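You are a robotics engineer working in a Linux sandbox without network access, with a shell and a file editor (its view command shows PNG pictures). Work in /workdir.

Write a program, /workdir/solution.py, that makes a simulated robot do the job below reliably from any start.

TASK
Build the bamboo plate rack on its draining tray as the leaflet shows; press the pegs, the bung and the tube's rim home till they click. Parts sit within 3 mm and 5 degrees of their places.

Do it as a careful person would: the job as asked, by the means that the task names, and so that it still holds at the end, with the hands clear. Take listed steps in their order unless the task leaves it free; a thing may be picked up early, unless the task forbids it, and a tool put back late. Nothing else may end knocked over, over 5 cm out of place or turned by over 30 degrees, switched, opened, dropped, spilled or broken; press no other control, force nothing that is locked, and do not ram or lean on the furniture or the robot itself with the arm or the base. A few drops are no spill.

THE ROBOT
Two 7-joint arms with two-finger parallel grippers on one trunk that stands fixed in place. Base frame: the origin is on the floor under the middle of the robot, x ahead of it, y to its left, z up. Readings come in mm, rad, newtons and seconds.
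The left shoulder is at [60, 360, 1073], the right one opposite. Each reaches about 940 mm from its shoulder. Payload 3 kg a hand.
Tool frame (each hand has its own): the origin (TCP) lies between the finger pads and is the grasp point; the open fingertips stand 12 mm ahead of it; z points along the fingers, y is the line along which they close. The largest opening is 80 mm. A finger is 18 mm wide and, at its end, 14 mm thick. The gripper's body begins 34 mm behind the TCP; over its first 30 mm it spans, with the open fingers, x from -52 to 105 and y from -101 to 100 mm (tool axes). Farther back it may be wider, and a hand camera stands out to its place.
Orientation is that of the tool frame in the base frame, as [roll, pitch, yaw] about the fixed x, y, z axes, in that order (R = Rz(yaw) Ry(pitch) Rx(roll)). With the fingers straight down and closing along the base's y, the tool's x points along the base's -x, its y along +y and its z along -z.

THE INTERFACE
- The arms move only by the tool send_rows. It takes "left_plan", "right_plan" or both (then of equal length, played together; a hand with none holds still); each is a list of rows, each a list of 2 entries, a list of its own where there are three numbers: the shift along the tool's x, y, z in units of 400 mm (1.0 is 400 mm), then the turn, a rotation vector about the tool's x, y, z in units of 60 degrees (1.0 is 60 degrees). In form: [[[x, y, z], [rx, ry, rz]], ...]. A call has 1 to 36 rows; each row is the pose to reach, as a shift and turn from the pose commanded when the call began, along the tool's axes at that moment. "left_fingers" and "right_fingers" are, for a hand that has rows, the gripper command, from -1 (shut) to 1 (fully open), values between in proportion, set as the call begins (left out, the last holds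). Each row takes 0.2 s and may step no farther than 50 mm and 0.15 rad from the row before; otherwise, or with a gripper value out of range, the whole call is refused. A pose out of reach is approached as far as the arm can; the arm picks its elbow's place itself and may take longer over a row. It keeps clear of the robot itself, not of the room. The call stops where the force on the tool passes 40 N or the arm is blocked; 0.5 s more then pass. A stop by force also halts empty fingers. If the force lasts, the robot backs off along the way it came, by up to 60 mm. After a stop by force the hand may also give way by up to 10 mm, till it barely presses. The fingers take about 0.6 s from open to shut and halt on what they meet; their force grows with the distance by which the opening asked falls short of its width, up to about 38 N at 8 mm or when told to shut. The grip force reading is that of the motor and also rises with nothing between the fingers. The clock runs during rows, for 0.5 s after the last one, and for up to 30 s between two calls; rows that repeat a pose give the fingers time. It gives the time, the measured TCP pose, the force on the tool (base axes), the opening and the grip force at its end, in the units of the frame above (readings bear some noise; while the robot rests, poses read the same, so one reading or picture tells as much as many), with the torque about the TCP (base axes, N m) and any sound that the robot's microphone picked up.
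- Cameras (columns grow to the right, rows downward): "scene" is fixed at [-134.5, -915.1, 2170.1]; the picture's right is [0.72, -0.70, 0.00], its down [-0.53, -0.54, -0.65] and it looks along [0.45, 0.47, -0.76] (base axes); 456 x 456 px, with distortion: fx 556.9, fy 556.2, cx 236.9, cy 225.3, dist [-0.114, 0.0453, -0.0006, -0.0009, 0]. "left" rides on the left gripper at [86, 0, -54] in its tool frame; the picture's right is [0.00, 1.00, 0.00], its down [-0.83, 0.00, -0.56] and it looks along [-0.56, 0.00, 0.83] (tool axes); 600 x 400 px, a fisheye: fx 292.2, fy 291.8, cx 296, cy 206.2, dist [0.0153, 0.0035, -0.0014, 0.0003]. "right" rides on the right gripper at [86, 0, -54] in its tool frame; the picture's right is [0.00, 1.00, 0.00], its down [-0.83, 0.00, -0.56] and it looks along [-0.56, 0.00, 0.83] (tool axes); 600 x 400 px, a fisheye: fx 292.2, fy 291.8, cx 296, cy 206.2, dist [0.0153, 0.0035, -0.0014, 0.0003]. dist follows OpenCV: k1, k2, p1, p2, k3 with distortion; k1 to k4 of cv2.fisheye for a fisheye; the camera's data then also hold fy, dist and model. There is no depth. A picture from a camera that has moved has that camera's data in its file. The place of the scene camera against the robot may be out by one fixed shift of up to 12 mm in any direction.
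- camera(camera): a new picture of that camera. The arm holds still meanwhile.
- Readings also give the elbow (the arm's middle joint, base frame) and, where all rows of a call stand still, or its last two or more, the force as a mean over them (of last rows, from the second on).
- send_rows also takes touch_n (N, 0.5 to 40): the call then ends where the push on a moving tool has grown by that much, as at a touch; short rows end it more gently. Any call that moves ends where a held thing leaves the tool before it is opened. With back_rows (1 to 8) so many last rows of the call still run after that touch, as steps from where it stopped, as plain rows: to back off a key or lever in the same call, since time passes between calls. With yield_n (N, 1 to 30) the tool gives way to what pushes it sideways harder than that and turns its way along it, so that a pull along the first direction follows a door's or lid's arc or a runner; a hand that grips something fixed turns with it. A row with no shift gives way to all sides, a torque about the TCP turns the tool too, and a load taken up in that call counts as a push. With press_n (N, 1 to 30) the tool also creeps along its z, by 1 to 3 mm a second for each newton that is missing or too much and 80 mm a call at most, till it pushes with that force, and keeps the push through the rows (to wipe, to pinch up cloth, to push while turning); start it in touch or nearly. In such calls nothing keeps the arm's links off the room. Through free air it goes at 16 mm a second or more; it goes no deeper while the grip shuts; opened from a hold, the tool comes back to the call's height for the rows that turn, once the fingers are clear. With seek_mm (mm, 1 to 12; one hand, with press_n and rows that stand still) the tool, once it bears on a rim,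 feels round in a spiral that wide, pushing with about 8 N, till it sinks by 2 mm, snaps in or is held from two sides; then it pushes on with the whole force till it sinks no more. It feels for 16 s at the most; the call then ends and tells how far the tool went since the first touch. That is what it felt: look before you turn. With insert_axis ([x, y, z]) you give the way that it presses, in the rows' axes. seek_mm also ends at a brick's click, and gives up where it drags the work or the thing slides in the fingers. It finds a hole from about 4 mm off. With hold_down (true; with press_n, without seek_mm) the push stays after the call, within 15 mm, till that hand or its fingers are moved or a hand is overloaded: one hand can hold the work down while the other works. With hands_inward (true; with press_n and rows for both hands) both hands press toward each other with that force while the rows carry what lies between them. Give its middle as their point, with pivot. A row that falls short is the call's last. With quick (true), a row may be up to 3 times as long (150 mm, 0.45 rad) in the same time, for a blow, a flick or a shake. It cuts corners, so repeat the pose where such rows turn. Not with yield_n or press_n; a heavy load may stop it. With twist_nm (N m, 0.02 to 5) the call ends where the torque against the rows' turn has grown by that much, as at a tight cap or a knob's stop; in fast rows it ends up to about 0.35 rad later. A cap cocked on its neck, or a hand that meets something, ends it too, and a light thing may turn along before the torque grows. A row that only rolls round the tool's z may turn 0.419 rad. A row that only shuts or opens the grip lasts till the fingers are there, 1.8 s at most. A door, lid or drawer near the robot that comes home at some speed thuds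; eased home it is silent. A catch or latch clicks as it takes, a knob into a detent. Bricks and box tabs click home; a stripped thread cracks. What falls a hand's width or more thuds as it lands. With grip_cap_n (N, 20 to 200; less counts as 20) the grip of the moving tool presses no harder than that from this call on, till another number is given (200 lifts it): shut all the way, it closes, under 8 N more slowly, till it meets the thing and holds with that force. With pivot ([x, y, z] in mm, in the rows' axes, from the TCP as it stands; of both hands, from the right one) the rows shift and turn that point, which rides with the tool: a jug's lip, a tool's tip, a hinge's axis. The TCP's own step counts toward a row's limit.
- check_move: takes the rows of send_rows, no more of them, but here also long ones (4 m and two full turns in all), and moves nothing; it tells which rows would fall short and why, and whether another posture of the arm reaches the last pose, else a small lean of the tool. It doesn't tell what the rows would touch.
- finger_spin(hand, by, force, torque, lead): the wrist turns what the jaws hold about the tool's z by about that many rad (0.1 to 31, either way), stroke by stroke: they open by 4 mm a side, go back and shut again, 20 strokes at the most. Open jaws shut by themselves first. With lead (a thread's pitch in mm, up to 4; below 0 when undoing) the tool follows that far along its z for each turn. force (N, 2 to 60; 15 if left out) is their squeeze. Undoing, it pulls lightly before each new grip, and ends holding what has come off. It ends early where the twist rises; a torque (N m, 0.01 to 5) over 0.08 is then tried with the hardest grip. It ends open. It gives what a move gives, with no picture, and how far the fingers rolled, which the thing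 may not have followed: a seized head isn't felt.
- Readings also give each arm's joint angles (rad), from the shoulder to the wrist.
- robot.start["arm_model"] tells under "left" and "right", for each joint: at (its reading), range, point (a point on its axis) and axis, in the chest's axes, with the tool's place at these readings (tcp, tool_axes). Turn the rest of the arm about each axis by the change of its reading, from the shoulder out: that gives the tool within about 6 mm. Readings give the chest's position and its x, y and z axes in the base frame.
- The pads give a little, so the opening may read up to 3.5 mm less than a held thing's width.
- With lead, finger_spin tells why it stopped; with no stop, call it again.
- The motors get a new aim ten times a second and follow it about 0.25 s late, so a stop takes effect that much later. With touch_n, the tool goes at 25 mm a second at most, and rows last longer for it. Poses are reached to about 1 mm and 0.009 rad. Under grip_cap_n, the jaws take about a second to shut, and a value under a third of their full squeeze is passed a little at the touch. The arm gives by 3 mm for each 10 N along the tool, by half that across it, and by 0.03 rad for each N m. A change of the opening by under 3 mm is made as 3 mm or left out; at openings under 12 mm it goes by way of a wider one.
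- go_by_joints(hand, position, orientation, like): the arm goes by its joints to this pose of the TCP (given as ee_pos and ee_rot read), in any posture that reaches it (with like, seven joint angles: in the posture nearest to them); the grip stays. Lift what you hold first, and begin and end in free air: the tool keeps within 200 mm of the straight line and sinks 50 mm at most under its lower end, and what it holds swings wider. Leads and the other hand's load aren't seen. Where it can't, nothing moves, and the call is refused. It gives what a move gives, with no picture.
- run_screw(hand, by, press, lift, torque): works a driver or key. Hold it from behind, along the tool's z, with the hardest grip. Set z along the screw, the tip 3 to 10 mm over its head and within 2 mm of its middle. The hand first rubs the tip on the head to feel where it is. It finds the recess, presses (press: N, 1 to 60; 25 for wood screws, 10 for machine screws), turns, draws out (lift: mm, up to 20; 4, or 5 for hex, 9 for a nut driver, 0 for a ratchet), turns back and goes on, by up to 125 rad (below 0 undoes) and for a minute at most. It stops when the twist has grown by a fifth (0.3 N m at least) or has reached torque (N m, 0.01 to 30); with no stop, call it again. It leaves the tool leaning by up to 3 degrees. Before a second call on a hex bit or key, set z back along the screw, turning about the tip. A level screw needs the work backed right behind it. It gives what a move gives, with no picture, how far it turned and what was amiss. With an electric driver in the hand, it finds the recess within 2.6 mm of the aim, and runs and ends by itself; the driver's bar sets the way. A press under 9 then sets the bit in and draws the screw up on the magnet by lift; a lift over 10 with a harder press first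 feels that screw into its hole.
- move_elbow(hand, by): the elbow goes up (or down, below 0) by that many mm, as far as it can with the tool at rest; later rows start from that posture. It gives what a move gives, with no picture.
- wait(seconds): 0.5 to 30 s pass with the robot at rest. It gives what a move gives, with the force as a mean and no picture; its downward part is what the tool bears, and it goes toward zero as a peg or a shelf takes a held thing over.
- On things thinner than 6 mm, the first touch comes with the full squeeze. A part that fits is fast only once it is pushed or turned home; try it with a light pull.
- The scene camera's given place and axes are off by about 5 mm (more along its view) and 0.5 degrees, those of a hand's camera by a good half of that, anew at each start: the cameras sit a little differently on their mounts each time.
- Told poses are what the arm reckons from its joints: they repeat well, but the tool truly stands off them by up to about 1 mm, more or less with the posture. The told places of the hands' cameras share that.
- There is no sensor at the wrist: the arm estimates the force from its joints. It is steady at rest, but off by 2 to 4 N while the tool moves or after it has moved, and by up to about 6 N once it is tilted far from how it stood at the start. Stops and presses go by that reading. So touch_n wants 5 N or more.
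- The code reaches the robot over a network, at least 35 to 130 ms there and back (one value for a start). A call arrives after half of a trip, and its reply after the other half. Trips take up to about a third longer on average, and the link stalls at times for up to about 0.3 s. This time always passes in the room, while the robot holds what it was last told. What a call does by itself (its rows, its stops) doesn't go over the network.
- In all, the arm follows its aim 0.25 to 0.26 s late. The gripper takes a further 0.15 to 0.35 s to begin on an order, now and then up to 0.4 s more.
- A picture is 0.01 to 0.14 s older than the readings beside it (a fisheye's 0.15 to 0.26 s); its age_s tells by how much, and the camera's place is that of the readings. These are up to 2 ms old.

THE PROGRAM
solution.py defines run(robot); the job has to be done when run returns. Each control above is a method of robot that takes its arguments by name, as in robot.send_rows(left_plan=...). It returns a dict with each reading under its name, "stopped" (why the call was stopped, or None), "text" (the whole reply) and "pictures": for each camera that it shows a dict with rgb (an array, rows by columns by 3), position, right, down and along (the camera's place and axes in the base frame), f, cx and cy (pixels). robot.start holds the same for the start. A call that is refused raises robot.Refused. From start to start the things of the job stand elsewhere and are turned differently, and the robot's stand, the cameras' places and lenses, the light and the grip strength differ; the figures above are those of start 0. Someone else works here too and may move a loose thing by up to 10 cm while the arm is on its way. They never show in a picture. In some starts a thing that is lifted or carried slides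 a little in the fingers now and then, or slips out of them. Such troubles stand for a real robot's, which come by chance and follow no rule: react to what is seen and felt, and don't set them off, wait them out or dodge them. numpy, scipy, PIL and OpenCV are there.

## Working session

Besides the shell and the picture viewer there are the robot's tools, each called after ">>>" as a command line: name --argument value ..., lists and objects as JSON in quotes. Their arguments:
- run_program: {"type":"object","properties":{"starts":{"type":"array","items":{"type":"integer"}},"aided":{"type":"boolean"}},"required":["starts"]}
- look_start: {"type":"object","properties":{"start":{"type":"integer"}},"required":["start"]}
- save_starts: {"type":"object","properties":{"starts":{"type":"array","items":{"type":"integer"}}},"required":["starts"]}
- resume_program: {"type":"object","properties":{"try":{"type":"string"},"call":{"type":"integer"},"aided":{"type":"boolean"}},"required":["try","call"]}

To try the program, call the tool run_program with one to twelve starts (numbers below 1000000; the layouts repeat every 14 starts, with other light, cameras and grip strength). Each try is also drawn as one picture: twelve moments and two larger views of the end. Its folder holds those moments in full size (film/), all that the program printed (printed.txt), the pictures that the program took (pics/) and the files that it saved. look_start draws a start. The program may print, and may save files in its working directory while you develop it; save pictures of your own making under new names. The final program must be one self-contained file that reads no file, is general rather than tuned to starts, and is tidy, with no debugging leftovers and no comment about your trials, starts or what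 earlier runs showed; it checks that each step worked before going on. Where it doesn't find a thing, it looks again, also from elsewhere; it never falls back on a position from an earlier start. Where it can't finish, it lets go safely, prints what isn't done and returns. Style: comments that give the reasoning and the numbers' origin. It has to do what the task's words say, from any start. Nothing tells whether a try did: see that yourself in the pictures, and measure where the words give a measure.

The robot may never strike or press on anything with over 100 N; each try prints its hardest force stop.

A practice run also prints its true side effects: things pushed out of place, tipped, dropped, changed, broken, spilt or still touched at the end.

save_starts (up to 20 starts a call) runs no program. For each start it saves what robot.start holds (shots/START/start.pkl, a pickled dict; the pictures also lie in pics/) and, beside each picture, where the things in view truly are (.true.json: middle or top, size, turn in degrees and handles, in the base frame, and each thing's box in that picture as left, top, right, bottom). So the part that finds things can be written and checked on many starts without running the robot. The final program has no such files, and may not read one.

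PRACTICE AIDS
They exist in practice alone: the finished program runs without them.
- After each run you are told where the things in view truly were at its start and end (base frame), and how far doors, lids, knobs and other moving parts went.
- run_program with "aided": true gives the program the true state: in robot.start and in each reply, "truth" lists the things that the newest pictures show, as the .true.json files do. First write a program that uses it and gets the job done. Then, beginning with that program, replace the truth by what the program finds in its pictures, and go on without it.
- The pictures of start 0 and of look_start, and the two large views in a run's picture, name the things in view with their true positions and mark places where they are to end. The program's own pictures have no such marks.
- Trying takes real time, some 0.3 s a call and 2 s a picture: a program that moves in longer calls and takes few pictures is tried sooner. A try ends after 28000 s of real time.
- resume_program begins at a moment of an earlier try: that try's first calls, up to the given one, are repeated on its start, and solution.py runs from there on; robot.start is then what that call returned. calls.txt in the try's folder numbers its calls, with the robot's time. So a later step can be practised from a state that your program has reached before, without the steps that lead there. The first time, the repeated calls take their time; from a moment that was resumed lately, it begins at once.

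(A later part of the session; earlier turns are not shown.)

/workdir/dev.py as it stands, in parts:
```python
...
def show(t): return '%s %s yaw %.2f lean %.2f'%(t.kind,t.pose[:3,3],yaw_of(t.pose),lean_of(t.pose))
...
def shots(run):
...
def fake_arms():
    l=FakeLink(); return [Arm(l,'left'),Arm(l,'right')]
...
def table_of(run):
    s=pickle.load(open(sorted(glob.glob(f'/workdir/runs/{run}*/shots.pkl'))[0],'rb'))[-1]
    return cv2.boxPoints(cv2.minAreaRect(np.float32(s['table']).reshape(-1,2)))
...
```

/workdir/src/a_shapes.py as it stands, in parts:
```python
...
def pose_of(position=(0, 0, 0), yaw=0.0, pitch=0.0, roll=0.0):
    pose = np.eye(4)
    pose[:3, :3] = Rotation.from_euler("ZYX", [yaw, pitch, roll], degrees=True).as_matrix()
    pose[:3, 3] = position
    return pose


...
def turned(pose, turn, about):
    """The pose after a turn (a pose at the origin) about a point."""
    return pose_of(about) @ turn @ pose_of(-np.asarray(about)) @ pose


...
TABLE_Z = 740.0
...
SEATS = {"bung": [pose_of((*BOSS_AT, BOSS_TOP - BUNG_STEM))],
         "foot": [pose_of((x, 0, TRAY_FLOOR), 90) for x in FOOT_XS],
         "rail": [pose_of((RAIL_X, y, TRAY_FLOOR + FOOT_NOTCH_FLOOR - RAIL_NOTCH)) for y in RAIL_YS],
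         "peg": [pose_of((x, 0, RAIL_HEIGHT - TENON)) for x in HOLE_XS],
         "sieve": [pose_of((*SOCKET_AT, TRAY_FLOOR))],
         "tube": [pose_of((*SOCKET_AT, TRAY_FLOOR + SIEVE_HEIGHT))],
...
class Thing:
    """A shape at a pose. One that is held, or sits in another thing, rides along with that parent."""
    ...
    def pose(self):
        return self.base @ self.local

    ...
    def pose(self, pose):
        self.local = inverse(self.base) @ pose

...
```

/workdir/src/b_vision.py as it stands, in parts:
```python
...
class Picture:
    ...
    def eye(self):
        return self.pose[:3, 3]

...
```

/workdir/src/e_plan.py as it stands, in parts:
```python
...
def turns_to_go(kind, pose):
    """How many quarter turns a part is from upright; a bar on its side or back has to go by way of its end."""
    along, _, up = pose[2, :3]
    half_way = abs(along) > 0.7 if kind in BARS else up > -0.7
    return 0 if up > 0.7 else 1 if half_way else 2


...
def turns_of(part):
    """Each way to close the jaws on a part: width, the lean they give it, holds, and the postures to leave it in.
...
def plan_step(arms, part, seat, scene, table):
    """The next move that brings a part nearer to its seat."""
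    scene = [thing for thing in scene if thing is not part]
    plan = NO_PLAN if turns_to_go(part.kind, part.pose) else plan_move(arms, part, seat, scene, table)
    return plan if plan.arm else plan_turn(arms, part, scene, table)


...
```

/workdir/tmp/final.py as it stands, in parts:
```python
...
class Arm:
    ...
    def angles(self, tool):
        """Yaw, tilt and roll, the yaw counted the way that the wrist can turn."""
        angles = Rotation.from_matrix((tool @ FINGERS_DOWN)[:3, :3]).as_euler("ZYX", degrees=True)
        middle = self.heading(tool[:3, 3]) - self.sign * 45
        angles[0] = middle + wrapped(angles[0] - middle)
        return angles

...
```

```bash
cd /workdir && cat src/b_vision.py; cat tmp/resume.py tmp/log.py tmp/drop.py dev.py tmp/t_loc.py
```

```text
# ----------------------------------------------------------------------------
# Pictures, and fitting shapes to the edges in them.
# ----------------------------------------------------------------------------


def finger_shape(gap):
    """What the hand hides from its own camera, in the tool frame, a little oversize."""
    solids = [box(both(24), both(104), (-120, -32))]
    for sign in (-1, 1):
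        inner = gap / 2
        solids.append(box(both(10.5), (sign * (inner - 0.5), sign * (inner + 15.5)), (-12, 13)))
        solids.append(box(both(11), (sign * (inner + 5), sign * (inner + 22)), (-22, -4)))
        solids.append(box(both(12), (sign * (inner + 3), sign * (inner + 29)), (-36, -16)))
    return Shape(solids, step=50.0)


class Mount:
    """A small error in where a hand camera is said to sit, in the camera's axes."""

    def __init__(self):
        self.base, self.local = np.eye(4), np.eye(4)


class Picture:
    """A hand-camera picture, with the tool pose and finger gap it was taken at."""

    def __init__(self, data, tool, gap, mount):
        self.rgb = np.asarray(data["rgb"], np.float32)
        self.focal = np.array([data["f"], data["fy"]])
        self.centre = np.array([data["cx"], data["cy"]])
        self.lens = np.asarray(data["dist"], float)
        self.told = np.eye(4)
        self.told[:3, :3] = Rotation.from_matrix(np.array([data["right"], data["down"], data["along"]]).T).as_matrix()
        self.told[:3, 3] = data["position"]
        self.tool, self.mount = tool, mount
        self.sway = Mount()  # the arm's own error in this posture
        self.hand = Thing("hand", tool, finger_shape(gap))
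        self.masks = None
        # The 4 keeps the logarithm quiet in the darkest pixels.
        red, green, blue = np.log(cv2.GaussianBlur(self.rgb, (0, 0), 0.7) + 4).transpose(2, 0, 1)
        self.looks = np.dstack([(red + green + blue) / 3, red - green, green - blue])

    @property
    def pose(self):
        return self.told @ self.mount.local @ self.sway.local

    @property
    def eye(self):
        return self.pose[:3, 3]

    def foreseen(self, tool):
        """The same camera with the tool at another pose, for working out what it would show."""
        other = copy.copy(self)
        other.told, other.hand = tool @ inverse(self.tool) @ self.told, Thing("hand", tool, self.hand.shape)
        return other

    def spread(self, angle):
        k, square = self.lens, angle * angle
        return 1 + square * (k[0] + square * (k[1] + square * (k[2] + square * k[3])))

    def project(self, points):
        local = apply(inverse(self.pose), points)
        across = np.maximum(np.hypot(local[..., 0], local[..., 1]), 1e-9)
        angle = np.minimum(np.arctan2(across, local[..., 2]), 1.6)
        return local[..., :2] * (angle * self.spread(angle) / across)[..., None] * self.focal + self.centre

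    def rays(self, pixels):
        flat = (pixels - self.centre) / self.focal
        bent = np.maximum(np.linalg.norm(flat, axis=-1), 1e-9)
        angle = bent
        for _ in range(5):
            angle = bent / self.spread(angle)
        local = np.concatenate([flat * (np.sin(angle) / bent)[..., None], np.cos(angle)[..., None]], axis=-1)
        return local @ self.pose[:3, :3].T

    def shows(self, pixels, margin=3):
        """Inside the frame and the lens's image circle, which ends 1.05 rad off the axis."""
        height, width = self.rgb.shape[:2]
        return ((pixels[..., 0] > margin) & (pixels[..., 0] < width - 1 - margin)
                & (pixels[..., 1] > margin) & (pixels[..., 1] < height - 1 - margin)
                & (np.linalg.norm((pixels - self.centre) / self.focal, axis=-1) < 1.03))


def sample(image, pixels):
    """Image values at an array of pixels (rows by columns by 2)."""
    pixels = np.asarray(pixels, np.float32)
    return cv2.remap(image, pixels[..., 0], pixels[..., 1], cv2.INTER_LINEAR, borderMode=cv2.BORDER_REPLICATE)


# Shading changes brightness much more than hue, so brightness counts least in telling surfaces apart.
LOOK_WEIGHTS = np.array([0.3, 1.0, 0.6])


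def in_line(eye, first, second):
    """Whether the balls round two things overlap as seen from eye."""
    offsets = [thing.middle - eye for thing in (first, second)]
    sizes = [thing.shape.radius / np.linalg.norm(offset) for thing, offset in zip((first, second), offsets)]
    between = np.arccos(np.clip(unit(offsets[0]) @ unit(offsets[1]), -1, 1))
    return max(sizes) >= 1 or between < np.arcsin(sizes).sum() + 0.02


def expected_edges(picture, thing, scene):
    """The thing's edge points that the picture should show, and the change of look across each."""
    eye = picture.eye
    points, tangents = thing.shape.edges_from(apply(inverse(thing.pose), eye))
    world = apply(thing.pose, points)
    pixels = picture.project(world)
    along = picture.project(world + 0.1 * tangents @ thing.pose[:3, :3].T) - pixels
    length = np.linalg.norm(along, axis=1) / 0.1 * thing.shape.step  # pixels that a point stands for
    keep = picture.shows(pixels) & (length > 0.4)
    points, tangents, world, pixels, length = (a[keep] for a in (points, tangents, world, pixels, length))
    normals = unit(along[keep])[:, ::-1] * [1, -1]
    # An edge is usable where the same two surfaces lie 0.5 and 2.5 px to either side of it.
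    offsets = np.array([0, -2.5, -0.5, 0.5, 2.5])
    rays = picture.rays(pixels[:, None] + offsets[:, None] * normals[:, None])
    others = [other for other in scene if other is not thing and in_line(eye, thing, other)]
    distance, look = cast(eye, rays.reshape(-1, 3), solids_of([thing, picture.hand] + others))
    distance, look = distance.reshape(-1, 5), look.reshape(-1, 5)
    depth = np.linalg.norm(world - eye, axis=1)
    material = MATERIAL[look]
    crease = material[:, 2] == material[:, 3]
    same = np.where(crease[:, None], look, material)
    keep = ((distance[:, 0] > depth - 0.3) & (same[:, 1] == same[:, 2]) & (same[:, 3] == same[:, 4])
            & (same[:, 2] != same[:, 3]) & (look != UNKNOWN).all(axis=1))
    edges = dict(points=points, tangents=tangents, pixels=pixels, normals=normals,
                 change=LOOKS[look[:, 3]] - LOOKS[look[:, 2]], weight=np.minimum(length, 4.0) / 4.0,
                 on_green=(look[:, 2:4] == TABLE).any(axis=1))
    # Edges between like colours may vanish in side light, so they count less.
    edges["plain"] = ~crease & (np.linalg.norm(edges["change"] * LOOK_WEIGHTS, axis=1) > 0.2)
    edges["weight"] *= np.where(edges["plain"], 1.0, 0.3)
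    return {name: values[keep] for name, values in edges.items()}


def find_edges(picture, edges, reach):
    """Search up to reach pixels across each expected edge; adds its offset and whether it was found."""
    pixels, normals = edges["pixels"], edges["normals"]
    if not len(pixels):
        return dict(edges, offset=np.zeros(0), found=np.zeros(0, bool))
    along = normals[:, ::-1] * [1, -1]

    def profile(image, offsets):
        line = pixels[:, None] + offsets[..., None] * normals[:, None]
        return sum(sample(image, line + shift * along[:, None]) for shift in (-1.3, 0, 1.3)) / 3

    # The best match to the expected change, as a share of it, nearer places slightly preferred.
    offsets = np.arange(-reach - 2, reach + 2.01, 0.5)
    looks = profile(picture.looks, offsets)
    steps = (looks[:, 8:] + looks[:, 7:-1] - looks[:, 1:-7] - looks[:, :-8]) / 2
    matched = steps * (edges["change"] * LOOK_WEIGHTS)[:, None]
    expected = (edges["change"] ** 2 * LOOK_WEIGHTS)[:, None]
    rise = matched.sum(axis=2) / expected.sum(axis=2)
    hue = matched[..., 1:].sum(axis=2) / (expected[..., 1:].sum(axis=2) + 1e-9)
    # Where hue alone tells, shadows don't count; and no shadow on white can pass for the table's green.
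    rise = np.where(edges["on_green"][:, None], np.minimum(2 * hue, (hue + rise) / 2), rise)
    rise = np.where(np.linalg.norm(edges["change"][:, None, 1:], axis=2) > 0.35, hue, rise)
    offsets = offsets[4:-4]
    peak = np.zeros(rise.shape, bool)
    peak[:, 1:-1] = (rise[:, 1:-1] >= rise[:, 2:]) & (rise[:, 1:-1] > rise[:, :-2])
    merit = np.where(peak & (rise > 0.28), np.minimum(rise, 1.0) * (1 - 0.5 * (offsets / reach) ** 2), 0)
    offset, found = offsets[merit.argmax(axis=1)], merit.max(axis=1) > 0
    # The lens blurs plain RGB values, so the edge lies where they are half way between its two sides.
    window, rough = np.linspace(-2.2, 2.2, 9), offset
    for _ in range(3):
        colours = profile(picture.rgb, offset[:, None] + window)
        step = colours[:, -1] - colours[:, 0]
        share = np.einsum("nsk,nk->ns", colours - colours[:, :1], step) / (np.sum(step * step, axis=1)[:, None] + 1e-6)
        share = np.clip(share, 0, 1)
        offset = offset + 4.4 * (0.5 - (share[:, 1:] + share[:, :-1]).mean(axis=1) / 2)
    found &= (np.abs(offset - rough) < 1.8) & picture.shows(pixels + offset[:, None] * normals)
    return dict(edges, offset=offset, found=found)


class Unknown:
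    """A pose to be fitted: how far (mm, degrees) it may stray along and about the axes of frame."""

    def __init__(self, owner, shifts, turns, frame):
        self.owner, self.start = owner, owner.local.copy()
        self.frame = inverse(owner.base) @ frame
        self.sigma = np.r_[np.broadcast_to(shifts, 3), np.radians(np.broadcast_to(turns, 3))]
        self.twist = np.zeros(6)

    def move(self, step):
        self.twist += step
        self.owner.local = self.frame @ from_twist(self.twist) @ inverse(self.frame) @ self.start

    def undo(self):
        self.move(-self.twist)

    def slopes(self, points, normals, base):
        """How the points' heights along their normals change with each of the six motions."""
        frame = base @ self.frame
        origin = apply(frame, self.twist[:3])
        return np.c_[normals @ frame[:3, :3], np.cross(points - origin, normals) @ frame[:3, :3]]


def lying_flat(thing, shift=20.0, turn=10.0, height=0.01, lean=0.01):
    """A thing that rests on something level: free to slide and to turn about the vertical."""
    return Unknown(thing, (shift, shift, height), (lean, lean, turn), pose_of(thing.middle))


def pinched(thing, tool, swing=1.0):
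    """A held thing: the fingers close up to 3 mm off their middle, and it turns most easily about the pads."""
    return Unknown(thing, 2.0, (0.7, swing, 0.7), tool)


def swaying(picture):
    """The camera truly stands off its told place by up to about 1 mm, with the arm's posture."""
    return Unknown(picture.sway, 0.5, 0.15, np.eye(4))


SHARED = 0.25  # neighbouring edge points share their errors, so four count as one


def edge_planes(picture, points, rays, tangents):
    """Normals of the planes through the eye and each edge, scaled so that a height over one comes out in pixels."""
    distances = np.linalg.norm(points - picture.eye, axis=1, keepdims=True)
    return unit(np.cross(rays, tangents)) * picture.focal[0] / distances


def fit(pictures, unknowns, scene, reaches=(10, 5, 3, 2.5)):
    """Move the unknown poses till the things' edges lie on those in the pictures (robust Gauss-Newton).

    The things of the scene that ride on an unknown are fitted with it; the others only hide or back them.
    """
    column = {unknown.owner: (slice(6 * i, 6 * i + 6), unknown) for i, unknown in enumerate(unknowns)}
    scene = list(scene) + [owner for owner in column if isinstance(owner, Thing) and owner not in scene]
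    things = [thing for thing in scene if any(link in column for link in thing.lineage())]
    stiffness = np.concatenate([unknown.sigma ** -2.0 for unknown in unknowns])
    for reach in reaches:
        matches = []
        for picture, thing in itertools.product(pictures, things):
            edges = find_edges(picture, expected_edges(picture, thing, scene), reach)
            # In a wide search the faint edges would only find their neighbours.
            usable = edges["found"] & (edges["plain"] | (reach <= 4))
            edges = {name: values[usable] for name, values in edges.items()}
            seen = picture.rays(edges["pixels"] + edges["offset"][:, None] * edges["normals"])
            matches.append((picture, thing, edges, seen @ picture.pose[:3, :3]))
        for scale in reach * np.array([0.6, 0.4, 0.3, 0.25]):
            matrix = np.diag(stiffness)
            vector = -stiffness * np.concatenate([unknown.twist for unknown in unknowns])
            for picture, thing, edges, seen in matches:
                # Each point has to lie in the plane through the eye and the edge that was seen.
                camera, pose = picture.pose, thing.pose
                points = apply(pose, edges["points"])
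                normals = edge_planes(picture, points, seen @ camera[:3, :3].T, edges["tangents"] @ pose[:3, :3].T)
                misses = np.sum(normals * (points - camera[:3, 3]), axis=1)
                slopes = np.zeros((len(points), len(vector)))
                movers = [(link, 1, link.base) for link in thing.lineage()]
                movers += [(picture.mount, -1, picture.told), (picture.sway, -1, picture.told @ picture.mount.local)]
                for owner, sign, base in movers:
                    if owner in column:
                        columns, unknown = column[owner]
                        slopes[:, columns] = sign * unknown.slopes(points, normals, base)
                weights = SHARED * edges["weight"] / (1 + (misses / scale) ** 2) ** 2
                matrix += slopes.T @ (slopes * weights[:, None])
                vector -= slopes.T @ (weights * misses)
            step = np.linalg.solve(matrix, vector)
            for columns, unknown in column.values():
                unknown.move(step[columns])


def agreement(pictures, thing, scene, within=1.3, plain_only=True):
    """The share of a thing's plain edges found where its pose puts them, and how many there should be."""
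    hits = total = 0.0
    for picture in pictures:
        edges = find_edges(picture, expected_edges(picture, thing, scene), within + 1.5)
        weight = edges["weight"] * (edges["plain"] | (not plain_only))
        hits += np.sum(weight * (edges["found"] & (np.abs(edges["offset"]) < within)))
        total += np.sum(weight)
    return hits / max(total, 1e-6), total


def doubt(picture, unknown, scene, point):
    """How unsure (mm) a fit to this picture would leave the level place of a point that rides on an unknown."""
    owner, matrix = unknown.owner, np.diag(unknown.sigma ** -2.0)
    for thing in (thing for thing in scene if owner in thing.lineage()):
        edges = expected_edges(picture, thing, scene)
        points = apply(thing.pose, edges["points"])
        normals = edge_planes(picture, points, points - picture.eye, edges["tangents"] @ thing.pose[:3, :3].T)
        slopes = unknown.slopes(points, normals, owner.base)
        matrix += slopes.T @ (slopes * (SHARED * edges["weight"] * edges["plain"])[:, None])
    level = unknown.slopes(np.array([point, point]), np.eye(3)[:2], owner.base)
    return np.sqrt(np.trace(level @ np.linalg.solve(matrix, level.T)))


# A start for a fit: the thing's pose, what makes its unknowns, the reaches, and how much better it must turn out.
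Guess = namedtuple("Guess", "pose unknowns reaches handicap")


def best_fit(pictures, thing, scene, guesses, enough=np.inf, **judging):
    """Fit a thing from each guess and keep the pose with most edges found less missed; returns the share found."""
    fits = []
    for guess in guesses:
        thing.pose = guess.pose
        unknowns = guess.unknowns()
        fit(pictures, unknowns, scene, guess.reaches)
        fits.append((*agreement(pictures, thing, scene, **judging), guess.handicap, thing.pose))
        for unknown in unknowns:
            unknown.undo()
        if fits[-1][0] > enough:
            break
    most = max(total for _, total, _, _ in fits) + 1e-6
    share, total, _, thing.pose = max(fits, key=lambda entry: (entry[0] - 0.4) * entry[1] / most - entry[2])
    note("   fits", thing.kind, [entry[:2] for entry in fits])
    return share if total > 4 else 0.0


def restore(robot, folder, number):
    """development only: the job's state as it was at a logged picture"""
    start = pickle.load(open("/workdir/shots/0/start.pkl", "rb"))
    robot.start.setdefault("arm_model", start["arm_model"])
    job = Job(robot)
    shots = [s for s in pickle.load(open(f"/workdir/runs/{folder}/shots.pkl", "rb")) if s["number"] <= number]
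    arms = {arm.side: arm for arm in job.arms}
    last = shots[-1]
    job.scene = [Thing(k, pose) for k, pose, _ in last["scene"]]
    for t, (k, pose, par) in zip(job.scene, last["scene"]):
        if par is not None: t.attach(arms[par] if isinstance(par, str) else job.scene[par])
    job.tray = job.scene[0]; job.tray_origin = job.tray.middle
    if "mounts" in last:
        for arm in job.arms: arm.mount.local = last["mounts"][arm.side]
        job.columns = {job.scene[i]: c for i, c in last["columns"].items()}; job.table = last["table"]; job.working = arms.get(last["working"])
    else:
        arm = min(job.arms, key=lambda a: np.linalg.norm(a.tool - last["tool"])); arm.mount.local = last["mount"]; job.working = arm
        job.table = np.float32([[520, -600], [1000, -600], [1000, 600], [520, 600]])[:, None]
    _count[0] = number
    return job


# ---- development logging (not part of the final program) ----
import pickle, traceback
np.set_printoptions(precision=2, suppress=True, linewidth=200, legacy='1.25')
_log = open("log.txt", "w"); _shots = []; _job = []
def _fmt(w):
    if isinstance(w, (tuple, list)): return "(" + " ".join(_fmt(x) for x in w) + ")"
    if isinstance(w, (float, np.floating)): return "%.2f" % w
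    if isinstance(w, Thing): return w.kind
    if isinstance(w, Picture): return "pic%d" % w.number
    return str(w)
def _state():
    job = _job[0]
    return [(t.kind, t.pose, job.scene.index(t.parent) if t.parent in job.scene else (t.parent.side if isinstance(t.parent, Arm) else None)) for t in job.scene]
def note(*words):
    print(" ".join(_fmt(w) for w in words), file=_log, flush=True)
    for w in words:
        if isinstance(w, Picture):
            _shots.append(dict(what=words[0], kind=_fmt(words[1]), number=w.number, tool=w.tool, gap=w.gap_, mount=w.mount.local.copy(), sway=w.sway.local.copy(), scene=_state(),
                               mounts={a.side: a.mount.local.copy() for a in _job[0].arms}, table=_job[0].table, working=getattr(_job[0].working, 'side', None),
                               columns={_job[0].scene.index(t): c for t, c in _job[0].columns.items() if t in _job[0].scene}))
_call, _count = Link.call, [0]
def _logged(self, name, **a):
    try: r = _call(self, name, **a)
    except Exception as e:
        print("   REFUSED", name, e, file=_log, flush=True); raise
    _count[0] += 1
    if name != "camera":
        side = a.get("hand") or ("left" if "left_plan" in a else "right")
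        extra = {k: v for k, v in a.items() if "plan" not in k and k not in ("insert_axis", "position", "orientation", "like")}
        keys = ("mean force", "allow a turn", "time", "_ee_", "_ft_", "_finger_gap", "_grasp_force", "_joint", "_elbow", "chest")
        text = " | ".join(l for l in r["text"].splitlines() if not any(k in l.split(":")[0] for k in keys))
        text = text.replace("the force on the tool changed by as much as was asked; the commanded pose now lies on the row's line, as far along as the tool got", "TOUCH")
        text = text.replace("it sank and bears again, or is held from two sides; the commanded pose is now the measured one", "SANK").replace("tool went since the first touch", "went")
        extra = {k.replace(side + "_", ""): (round(v, 2) if isinstance(v, float) else v) for k, v in extra.items()}
        print("   #%d t%.1f %s %s n%d %s p%s F%s q3=%.2f gap%.1f %s" % (_count[0], r["time"], name[:4], side[0], len(a.get(side + "_plan", [])), extra or "",
              np.round(r[side + "_ee_pos"], 1), np.round(r[side + "_ft_force"], 1), r[side + "_joint angles"][2], r[side + "_finger_gap"], text), file=_log, flush=True)
    return r
Link.call = _logged
_picture = Arm.picture
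def _numbered(self):
    p = _picture(self); p.number = _count[0]; p.gap_ = self.gap; return p
Arm.picture = _numbered
_init = Job.__init__
def _keep(self, robot):
    _init(self, robot); _job.append(self)
Job.__init__ = _keep
_run = run
def run(robot):
    try: _run(robot)
    except Exception:
        traceback.print_exc(file=_log); print("CRASH", traceback.format_exc()[-300:])
    finally:
        _log.flush(); pickle.dump(_shots, open("shots.pkl", "wb"))

# development: let parts fall on their way, to try the recovery
import time as _time
_seed = int(_time.time() * 1000) % 100000; _rng = np.random.default_rng(_seed); note("seed", _seed)
CHANCE = dict(bung=0.7, foot=0.7, rail=0.7, peg=0.03, sieve=0.9, tube=0.8, rim=0.9)
_take, _go, _install, _armed, _dropped = Job.take, Job.go, Job.install, [False], set()
def _take2(self, part, plan):
    _take(self, part, plan); _armed[0] = part not in _dropped and _rng.random() < CHANCE[part.kind]; _dropped.add(part)
def _go2(self, arm, way, **options):
    if self.load and _armed[0]:
        _armed[0] = False; k = int(min(_rng.integers(2, 15), len(way) - 1))
        self.feel(arm, way[:k]); note("DROP", self.load.kind, k, len(way), self.load.middle)
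        arm.follow(way[k:k + 2], min(arm.gap + 10, 80), settle=1); arm.follow([arm.aim], 0, settle=4)
        self.feel(arm, [arm.aim])
    return _go(self, arm, way, **options)
_fill = Job.fill
def _fill2(self, rail):
    try: _fill(self, rail)
    except Trouble as e: note("TROUBLE", "GAVE UP", e); print("gave up:", e); self.empty_hand()
Job.take, Job.go, Job.fill = _take2, _go2, _fill2
_plan_step, _dragged = plan_step, set()
def plan_step(arms, part, seat, scene, table):
    if part in _dropped and part not in _dragged and part.parent is None and np.ptp(part.points[:, 2]) < 60:
        _dragged.add(part)
        if _rng.random() < 0.4: return NO_PLAN
    return _plan_step(arms, part, seat, scene, table)
import glob,os,json,sys
exec(''.join(open(f).read() for f in sorted(glob.glob('/workdir/src/*.py'))))
import geo
from geo import montage
np.set_printoptions(precision=2,suppress=True,linewidth=170)
MOUNTS={'left':Mount(),'right':Mount()}
CAM=np.eye(4); CAM[:3,:3]=Rotation.from_matrix(np.array([[0,1,0],[-.8272,0,-.5619],[-.5619,0,.8272]]).T).as_matrix(); CAM[:3,3]=[86,0,-54]
def pic(png,gap=80):
    d=geo.load(png); side='left' if 'left' in png else 'right'
    p=Picture(d,np.eye(4),gap,MOUNTS[side]); p.tool=p.told@inverse(CAM); p.hand.pose=p.tool; p.name=png; return p
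def draw(p,things,others=(),scale=2,crop=None,reach=3,gain=1.0):
    im=cv2.resize(np.clip(p.rgb[:,:,::-1]*gain,0,255).astype(np.uint8),None,fx=scale,fy=scale,interpolation=cv2.INTER_CUBIC); allp=[]
    for t in things:
        e=find_edges(p,expected_edges(p,t,[o for o in list(things)+list(others) if o is not t]),reach)
        for q,n,o,f,pl in zip(e['pixels'],e['normals'],e['offset'],e['found'],e['plain']):
            c=(0,255,0) if f and abs(o)<0.7 else (0,255,255) if f and abs(o)<1.3 else (0,0,255) if pl else (255,0,255)
            x=(q+.5)*scale-.5; cv2.circle(im,(int(x[0]*16),int(x[1]*16)),int(16*max(1,scale/3)),c,-1,cv2.LINE_AA,4); allp.append(x)
    if crop and allp:
        a=np.array(allp); lo=np.maximum(a.min(0)-crop,0).astype(int); hi=(a.max(0)+crop).astype(int); im=im[lo[1]:hi[1],lo[0]:hi[0]]
    return np.ascontiguousarray(im[::-1,::-1])
def show(t): return '%s %s yaw %.2f lean %.2f'%(t.kind,t.pose[:3,3],yaw_of(t.pose),lean_of(t.pose))
def fitdims(ps,make,x0,others=(),pose=None,prior=2.0,iters=4,reach=3):
    """least squares over free shape numbers; make(x) -> Thing with the same sample layout"""
    x=np.array(x0,float)
    for it in range(iters):
        t=make(x); rows=[];res=[];W=[]
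        for p in ps:
            e=find_edges(p,expected_edges(p,t,list(others)),reach if it else reach+2); f=e['found']
            if not f.any(): continue
            eye=apply(inverse(t.pose),p.eye); P0,_=t.shape.edges_from(eye)
            from scipy.spatial import cKDTree
            J=[]
            for k in range(len(x)):
                y=x.copy(); y[k]+=1e-3; t2=make(y); P1,_=t2.shape.edges_from(apply(inverse(t2.pose),p.eye))
                idx=cKDTree(P1).query(e['points'][f])[1]
                d=(p.project(apply(t2.pose,P1[idx]))-e['pixels'][f])/1e-3
                J.append(np.sum(d*e['normals'][f],1))
            J=np.array(J).T; ok=np.abs(J).max(1)<30
            rows.append(J[ok]); res.append(e['offset'][f][ok]); W.append(e['weight'][f][ok])
        J=np.vstack(rows); r=np.concatenate(res); w=np.concatenate(W); dx=np.zeros(len(x))
        for sc in (2,1,0.7,0.7):
            ww=w/(1+((r-J@dx)/sc)**2)**2
            A=J.T@(J*ww[:,None])+np.eye(len(x))/prior**2
            dx=np.linalg.solve(A,J.T@(ww*r)+(np.array(x0)-x)/prior**2)
        x+=dx
    return x,np.sqrt(np.diag(np.linalg.inv(A)))*0.5
import pickle
def shots(run):
    out=[]
    files=sorted(glob.glob(f'/workdir/runs/{run}*/shots.pkl')); folder=os.path.dirname(files[0])
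    cams=[int(l.split()[0]) for l in open(folder+'/calls.txt') if l.strip().endswith('camera')]
    pngs=sorted([f for f in glob.glob(folder+'/pics/*.png') if '/000_' not in f],key=lambda f:int(os.path.basename(f).split('_')[0]))
    names=dict(zip(cams,pngs))
    for s in pickle.load(open(files[0],'rb')):
        f=names[s['number']]
        m=Mount(); m.local=s['mount']; p=Picture(geo.load(f),s['tool'],s['gap'],m); p.sway.local=s['sway']; p.name=f
        scene=[Thing(k,pose) for k,pose,_ in s['scene']]
        for t,(k,pose,par) in zip(scene,s['scene']):
            t.held=isinstance(par,str)
            if isinstance(par,int): t.attach(scene[par])
        p.scene=scene; p.what=s['what']; p.kind=s['kind']; p.number=s['number']; out.append(p)
    return out
def view(run,numbers,scale=1.5,cols=2,gain=1.3):
    ps={p.number:p for p in shots(run)}; ims=[]
    for n in numbers:
        p=ps[n]; im=draw(p,[t for t in p.scene if t.kind!='leaflet'],scale=scale,gain=gain)
        cv2.putText(im,f'{n} {p.what} {p.kind}',(5,22),0,0.7,(0,0,255),2); ims.append(im)
    montage(ims,cols)
class FakeLink:
    def __init__(s):
        st=pickle.load(open('/workdir/shots/0/start.pkl','rb'))
        class R: start=st
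        s.robot=R; s.reply=dict(st)
def fake_arms():
    l=FakeLink(); return [Arm(l,'left'),Arm(l,'right')]
def scene_of(run,index=-1):
    s=pickle.load(open(sorted(glob.glob(f'/workdir/runs/{run}*/shots.pkl'))[0],'rb'))[index]
    scene=[Thing(k,pose) for k,pose,_ in s['scene']]
    for t,(k,pose,par) in zip(scene,s['scene']):
        if isinstance(par,int): t.attach(scene[par])
    return scene
def note(*w):
    if VERBOSE[0]:
        def f(x):
            if isinstance(x,(tuple,list)): return '('+' '.join(f(y) for y in x)+')'
            return '%.2f'%x if isinstance(x,(float,np.floating)) else str(x)
        print(*[f(x) for x in w])
VERBOSE=[True]
def table_of(run):
    s=pickle.load(open(sorted(glob.glob(f'/workdir/runs/{run}*/shots.pkl'))[0],'rb'))[-1]
    return cv2.boxPoints(cv2.minAreaRect(np.float32(s['table']).reshape(-1,2)))
def lean_of(pose): return np.degrees(np.arccos(np.clip(pose[2, 2], -1, 1)))
from dev import *
import time,re
def case(run,n,kind,verbose=True):
    S=shots(run); ps=[p for p in S if n-7<=p.number<=n and p.what=='round']; last=[p for p in S if p.number==n and p.what=='found'][0]
    scene=last.scene; before=ps[0].scene
    idx=[i for i,t in enumerate(scene) if t.kind==kind]; i=max(idx,key=lambda i:np.linalg.norm(scene[i].pose-before[i].pose))
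    part=scene[i]; logged=part.middle,part.pose[2,:3].copy(); part.attach(None); part.pose=before[i].pose
    VERBOSE[0]=verbose; t=time.time(); ok=locate(ps,part,scene,table_of(run),part.middle)
    print(run,n,kind,ok,part.middle,part.pose[2,:3],'logged',*logged,'%.0fs'%(time.time()-t),flush=True); return ps,part,scene
if __name__=='__main__':
    for a in sys.argv[1:]:
        run,n,kind=a.split(':'); case(run,int(n),kind)
```

```bash
cd /workdir && for f in runs/*/log.txt; do if grep -qE "^(found tube|DROP tube|SLIPPED tube)" $f; then echo "== $f"; grep -E "^(found tube|DROP tube|SLIPPED tube|pressed rim|TROUBLE the (rim|tube))" $f | cut -c1-150; fi; done 2>/dev/null | head -120
```

```text
== runs/023_start0/log.txt
SLIPPED tube [ 793.36 -299.35  782.6 ]
== runs/028_start10/log.txt
TROUBLE the tube is not where it was
found tube ((tube True)) [ 873.09 -362.78  792.5 ] [0. 0. 1.] pic362
pressed rim 15 1.64 0
pressed rim 24 -0.86 1
== runs/030_start17/log.txt
DROP tube 14 26 [ 887.46 -282.88  810.9 ]
SLIPPED tube [ 870.79 -254.81  792.6 ]
TROUBLE the tube slipped out of the fingers
found tube ((tube True)) [ 905.71 -203.58  766.96] [-1.   -0.05 -0.  ] pic656
found tube ((tube True)) [ 905.77 -203.52  766.96] [-1.   -0.05 -0.  ] pic665
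found tube ((tube True)) [ 905.72 -203.5   766.96] [-1.   -0.05 -0.  ] pic674
found tube ((tube True)) [ 905.71 -203.52  766.96] [-1.   -0.05 -0.  ] pic683
found tube ((tube True)) [ 905.62 -203.57  766.96] [-1.   -0.05 -0.  ] pic692
found tube ((tube True)) [ 905.49 -203.62  766.96] [-1.   -0.05 -0.  ] pic701
== runs/032_start24/log.txt
DROP tube 7 23 [ 839.59 -362.32  815.6 ]
SLIPPED tube [ 836.72 -323.9   792.66]
TROUBLE the tube slipped out of the fingers
found tube ((tube True)) [ 837.43 -338.76  792.5 ] [0. 0. 1.] pic544
TROUBLE the tube does not go in
found tube ((tube True)) [ 859.65 -439.75  792.5 ] [-0.  0.  1.] pic645
TROUBLE the rim slipped out of the fingers
pressed rim 15 4.84 0
pressed rim 24 2.64 1
== runs/035_start36/log.txt
SLIPPED tube [ 799.98 -304.16  792.79]
TROUBLE the tube slipped out of the fingers
found tube ((tube True)) [ 869.47 -276.4   795.44] [-0.68 -0.01  0.73] pic419
pressed rim 15 1.70 0
pressed rim 24 0.70 1
== runs/038_start68/log.txt
TROUBLE the tube is not where it was
found tube ((tube True)) [1014.24 -330.06  792.5 ] [-0.  0.  1.] pic410
found tube ((tube True)) [1014.36 -330.35  792.5 ] [-0.  0.  1.] pic419
found tube ((tube True)) [1014.24 -330.17  792.5 ] [-0.  0.  1.] pic428
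found tube ((tube True)) [1014.34 -330.12  792.5 ] [-0.  0.  1.] pic437
found tube ((tube True)) [1014.3  -330.29  792.5 ] [-0.  0.  1.] pic446
found tube ((tube True)) [1014.34 -330.22  792.5 ] [-0.  0.  1.] pic455
== runs/040_start60/log.txt
SLIPPED tube [ 796.9  -232.87  792.62]
TROUBLE the tube slipped out of the fingers
found tube ((tube True)) [ 841.61 -231.37  792.5 ] [ 0. -0.  1.] pic443
pressed rim 15 1.74 0
pressed rim 24 0.54 1
```

```bash
cd /workdir && for f in runs/*/log.txt; do if grep -qE "^found sieve" $f; then echo "== $f"; grep -E "^(found sieve|DROP sieve|SLIPPED sieve)" $f | cut -c1-150; fi; done 2>/dev/null | head -90; cat tmp/x_b.py
```

```text
== runs/027_start0/log.txt
SLIPPED sieve [ 921.73 -426.34  744.71]
found sieve ((sieve True)) [ 922.83 -426.23  744.5 ] [-0.  0.  1.] pic372
found sieve ((sieve True)) [ 922.73 -425.93  744.5 ] [-0. -0.  1.] pic381
SLIPPED sieve [ 867.13 -396.72  744.66]
found sieve ((sieve True)) [ 879.44 -416.64  744.5 ] [-0. -0.  1.] pic396
== runs/027_start10/log.txt
found sieve ((sieve False)) [ 851.23 -111.81  748.01] [ 0. -0.  1.] pic364
found sieve ((sieve False)) [ 851.88 -111.64  748.01] [ 0. -0.  1.] pic390
found sieve ((sieve False)) [ 851.25 -111.79  748.01] [ 0. -0.  1.] pic399
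found sieve ((sieve True)) [ 848.86 -108.79  755.09] [-0.56  0.    0.83] pic425
found sieve ((sieve False)) [ 848.86 -108.79  755.09] [-0.56  0.    0.83] pic436
found sieve ((sieve True)) [ 848.75 -108.95  754.75] [-0.57 -0.03  0.82] pic462
found sieve ((sieve False)) [ 851.43 -111.29  754.75] [-0.57 -0.03  0.82] pic477
found sieve ((sieve False)) [ 851.43 -111.29  754.75] [-0.57 -0.03  0.82] pic503
found sieve ((sieve False)) [ 851.43 -111.29  754.75] [-0.57 -0.03  0.82] pic512
found sieve ((sieve False)) [ 851.43 -111.29  754.75] [-0.57 -0.03  0.82] pic538
found sieve ((sieve False)) [ 851.43 -111.29  754.75] [-0.57 -0.03  0.82] pic547
found sieve ((sieve True)) [ 849.43 -108.06  755.33] [-0.56  0.02  0.83] pic573
== runs/030_start14/log.txt
found sieve ((sieve True)) [ 923.94 -423.12  744.5 ] [-0.  0.  1.] pic492
found sieve ((sieve True)) [ 923.79 -423.42  744.5 ] [-0. -0.  1.] pic507
found sieve ((sieve True)) [ 923.98 -423.47  744.5 ] [-0. -0.  1.] pic516
found sieve ((sieve True)) [ 923.9  -423.33  744.5 ] [-0. -0.  1.] pic525
found sieve ((sieve True)) [ 923.83 -423.29  744.5 ] [-0. -0.  1.] pic534
found sieve ((sieve True)) [ 923.78 -423.36  744.5 ] [-0. -0.  1.] pic543
== runs/030_start17/log.txt
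DROP sieve 6 25 [ 651.59 -451.48  762.3 ]
SLIPPED sieve [ 668.09 -414.88  744.5 ]
found sieve ((sieve True)) [ 657.65 -437.08  744.5 ] [-0.  0.  1.] pic616
== runs/032_start16/log.txt
DROP sieve 13 20 [ 693.25 -234.85  803.3 ]
SLIPPED sieve [ 725.97 -216.89  744.61]
found sieve ((sieve False)) [ 725.97 -216.89  744.61] [-0.  0.  1.] pic545
found sieve ((sieve False)) [ 725.97 -216.89  744.61] [-0.  0.  1.] pic571
found sieve ((sieve False)) [ 725.97 -216.89  744.61] [-0.  0.  1.] pic580
found sieve ((sieve False)) [ 725.97 -216.89  744.61] [-0.  0.  1.] pic593
found sieve ((sieve False)) [ 725.97 -216.89  744.61] [-0.  0.  1.] pic619
found sieve ((sieve False)) [ 725.97 -216.89  744.61] [-0.  0.  1.] pic628
found sieve ((sieve False)) [ 725.97 -216.89  744.61] [-0.  0.  1.] pic654
found sieve ((sieve False)) [ 725.97 -216.89  744.61] [-0.  0.  1.] pic663
found sieve ((sieve False)) [ 725.97 -216.89  744.61] [-0.  0.  1.] pic690
found sieve ((sieve False)) [ 725.97 -216.89  744.61] [-0.  0.  1.] pic699
found sieve ((sieve False)) [ 725.97 -216.89  744.61] [-0.  0.  1.] pic725
== runs/032_start22/log.txt
DROP sieve 13 23 [ 724.29 -236.12  849.4 ]
SLIPPED sieve [ 732.89 -197.32  744.6 ]
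found sieve ((sieve False)) [ 732.89 -197.32  744.6 ] [-0. -0.  1.] pic781
found sieve ((sieve False)) [ 732.89 -197.32  744.6 ] [-0. -0.  1.] pic807
found sieve ((sieve False)) [ 732.89 -197.32  744.6 ] [-0. -0.  1.] pic816
found sieve ((sieve False)) [ 732.89 -197.32  744.6 ] [-0. -0.  1.] pic842
found sieve ((sieve False)) [ 732.89 -197.32  744.6 ] [-0. -0.  1.] pic851
found sieve ((sieve False)) [ 732.89 -197.32  744.6 ] [-0. -0.  1.] pic877
found sieve ((sieve False)) [ 732.89 -197.32  744.6 ] [-0. -0.  1.] pic886
found sieve ((sieve False)) [ 732.89 -197.32  744.6 ] [-0. -0.  1.] pic912
found sieve ((sieve True)) [ 735.97 -195.14  775.76] [-0.66  0.08  0.74] pic921
found sieve ((sieve True)) [ 736.15 -194.54  775.76] [-0.66  0.08  0.74] pic930
== runs/032_start24/log.txt
DROP sieve 14 27 [ 715.64 -309.63  783.2 ]
SLIPPED sieve [ 737.54 -279.45  744.62]
found sieve ((sieve True)) [ 723.1  -303.29  755.06] [-0.46  0.04  0.89] pic505
== runs/032_start26/log.txt
DROP sieve 7 36 [ 900.04 -393.04  802.7 ]
SLIPPED sieve [ 877.55 -368.79  744.52]
found sieve ((sieve True)) [ 895.7  -380.47  744.5 ] [ 0. -0. -1.] pic536
found sieve ((sieve True)) [ 876.98 -364.85  744.5 ] [ 0. -0. -1.] pic549
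found sieve ((sieve True)) [ 852.9  -355.67  744.5 ] [ 0. -0. -1.] pic562
found sieve ((sieve True)) [ 864.37 -334.05  744.5 ] [ 0. -0. -1.] pic575
found sieve ((sieve True)) [ 852.76 -313.11  744.5 ] [ 0. -0. -1.] pic588
found sieve ((sieve True)) [ 828.96 -304.28  744.5 ] [ 0. -0. -1.] pic601
found sieve ((sieve True)) [ 806.12 -296.15  744.5 ] [ 0. -0. -1.] pic616
found sieve ((sieve True)) [ 781.95 -295.37  744.5 ] [ 0. -0. -1.] pic631
found sieve ((sieve True)) [ 807.02 -296.79  744.5 ] [ 0. -0. -1.] pic646
found sieve ((sieve True)) [ 782.77 -296.32  744.5 ] [ 0. -0. -1.] pic661
found sieve ((sieve True)) [ 807.19 -296.96  744.5 ] [ 0. -0. -1.] pic676
found sieve ((sieve True)) [ 782.07 -297.3   744.5 ] [ 0. -0. -1.] pic691
found sieve ((sieve True)) [ 806.47 -297.63  744.5 ] [ 0. -0. -1.] pic706
found sieve ((sieve True)) [ 781.74 -297.73  744.5 ] [ 0. -0. -1.] pic721
found sieve ((sieve True)) [ 805.58 -298.14  744.5 ] [ 0. -0. -1.] pic736
== runs/038_start54/log.txt
SLIPPED sieve [803.09 -31.94 744.58]
found sieve ((sieve True)) [764.33 -39.7  744.5 ] [-0. -0.  1.] pic462
== runs/039_start42/log.txt
SLIPPED sieve [ 676.86 -323.45  744.69]
found sieve ((sieve True)) [ 681.96 -335.98  758.68] [0.   0.01 1.  ] pic381
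== runs/040_start55/log.txt
SLIPPED sieve [ 666.93 -295.79  744.75]
found sieve ((sieve True)) [ 649.92 -330.59  744.5 ] [0. 0. 1.] pic367
== runs/040_start59/log.txt
SLIPPED sieve [ 665.45 -422.97  744.62]

def _run(robot):
    job=restore(robot,"038_start68",364); left,right=job.arms
    right.follow(right.line(right.aim,raised(right.aim,200),40),settle=2)
    def go(arm,tool):
        r=Rotation.from_matrix(tool[:3,:3]).as_euler("xyz")
        job.link.call("go_by_joints",hand=arm.side,position=list(tool[:3,3]),orientation=list(r)); arm.aim=arm.tool
    for yaw in (90,60,120,0,180):
        try: go(right,pose_of((600,-120,1020),roll=90)@tool_pose((0,0,0),yaw+180,34)); break
        except Trouble as e: print(e)
    for flip in (1,-1):
        z=np.array([0,-.83,-.56*flip]); x=np.array([0,.56,-.83*flip]); t=np.eye(4); t[:3,:3]=np.c_[x,np.cross(z,x),z]
        t[:3,3]=np.array([600,70,1020])-86*x+54*z
        try: go(left,t); break
        except Trouble as e: print(e)
    left.picture(); print(left.tool[:3,3],right.tool[:3,3],right.gap)
```

```bash
cd /workdir && cat tmp/ed.py && cat > tmp/t_flip.py <<'EOF'
from dev import *
import time
run='038_start54'
S=shots(run); last=[p for p in S if p.number==462 and p.what=='found'][0]
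scene=last.scene; sieve=[t for t in scene if t.kind=='sieve'][0]; tray=scene[0]; table=table_of(run)
arms=fake_arms()
print(show(sieve), show(tray))
def flipped(t): return t.pose@turned(np.eye(4),pose_of(pitch=180),t.shape.middle)
for at in ((764.33,-39.7),(650,-330),(700,-420),(820,-400)):
    sieve.pose=pose_of((*at,TABLE_Z)); sieve.pose=flipped(sieve)
    for step in range(4):
        n=0
        for width,pick,holds,endings in turns_of(sieve):
            n+=1
            if n==1: print('  holds',len(holds),[(turns_to_go('sieve',p),int(np.isfinite(c).sum()),round(c.min(),2)) for p,l,c in endings])
        t=time.time(); plan=plan_step(arms,sieve,Thing('sieve',tray.pose@SEATS['sieve'][0],parent=tray),scene,table)
        if not plan.arm: print(at,'no plan'); break
        print(at,step,'%.2f'%plan.cost,plan.arm.side,plan.arm.angles(sieve.pose@plan.pick@plan.hold),plan.arm.angles(plan.goal.pose@plan.put@plan.hold),plan.goal.middle,plan.goal.pose[2,:3],'%.1fs'%(time.time()-t))
        if plan.goal.parent: break
        sieve.pose=plan.goal.pose
EOF
./py tmp/t_flip.py
```

```text
def sub(path, old, new):
    s = open(path).read(); assert s.count(old) == 1, (path, old, s.count(old))
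    open(path, 'w').write(s.replace(old, new))
def between(path, start, end, new):
    s = open(path).read(); assert s.count(start) == 1, (start, s.count(start)); i = s.index(start); j = s.index(end, i)
    open(path, 'w').write(s[:i] + new + s[j:])
A, B, C, T, D, P, J = ['/workdir/src/%s.py' % n for n in ('a_shapes', 'b_vision', 'c_search', 'c_trace', 'd_arm', 'e_plan', 'f_job')]
sieve [764.33 -39.7  740.  ] yaw 155.33 lean 0.00 tray [734.04  97.23 740.  ] yaw -8.46 lean 0.01
  holds 65 [(1, 0, np.float64(inf)), (2, 65, np.float64(12.96)), (2, 62, np.float64(13.26)), (2, 63, np.float64(13.26)), (2, 59, np.float64(13.56)), (2, 61, np.float64(13.56)), (1, 0, np.float64(inf)), (0, 0, np.float64(inf)), (0, 0, np.float64(inf)), (0, 0, np.float64(inf)), (0, 0, np.float64(inf)), (0, 0, np.float64(inf))]
(764.33, -39.7) no plan
  holds 65 [(1, 0, np.float64(inf)), (2, 65, np.float64(12.96)), (2, 62, np.float64(13.26)), (2, 63, np.float64(13.26)), (2, 59, np.float64(13.56)), (2, 61, np.float64(13.56)), (1, 0, np.float64(inf)), (0, 0, np.float64(inf)), (0, 0, np.float64(inf)), (0, 0, np.float64(inf)), (0, 0, np.float64(inf)), (0, 0, np.float64(inf))]
(650, -330) no plan
  holds 65 [(1, 0, np.float64(inf)), (2, 65, np.float64(12.96)), (2, 62, np.float64(13.26)), (2, 63, np.float64(13.26)), (2, 59, np.float64(13.56)), (2, 61, np.float64(13.56)), (1, 0, np.float64(inf)), (0, 0, np.float64(inf)), (0, 0, np.float64(inf)), (0, 0, np.float64(inf)), (0, 0, np.float64(inf)), (0, 0, np.float64(inf))]
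(700, -420) no plan
  holds 65 [(1, 0, np.float64(inf)), (2, 65, np.float64(12.96)), (2, 62, np.float64(13.26)), (2, 63, np.float64(13.26)), (2, 59, np.float64(13.56)), (2, 61, np.float64(13.56)), (1, 0, np.float64(inf)), (0, 0, np.float64(inf)), (0, 0, np.float64(inf)), (0, 0, np.float64(inf)), (0, 0, np.float64(inf)), (0, 0, np.float64(inf))]
(820, -400) no plan
```

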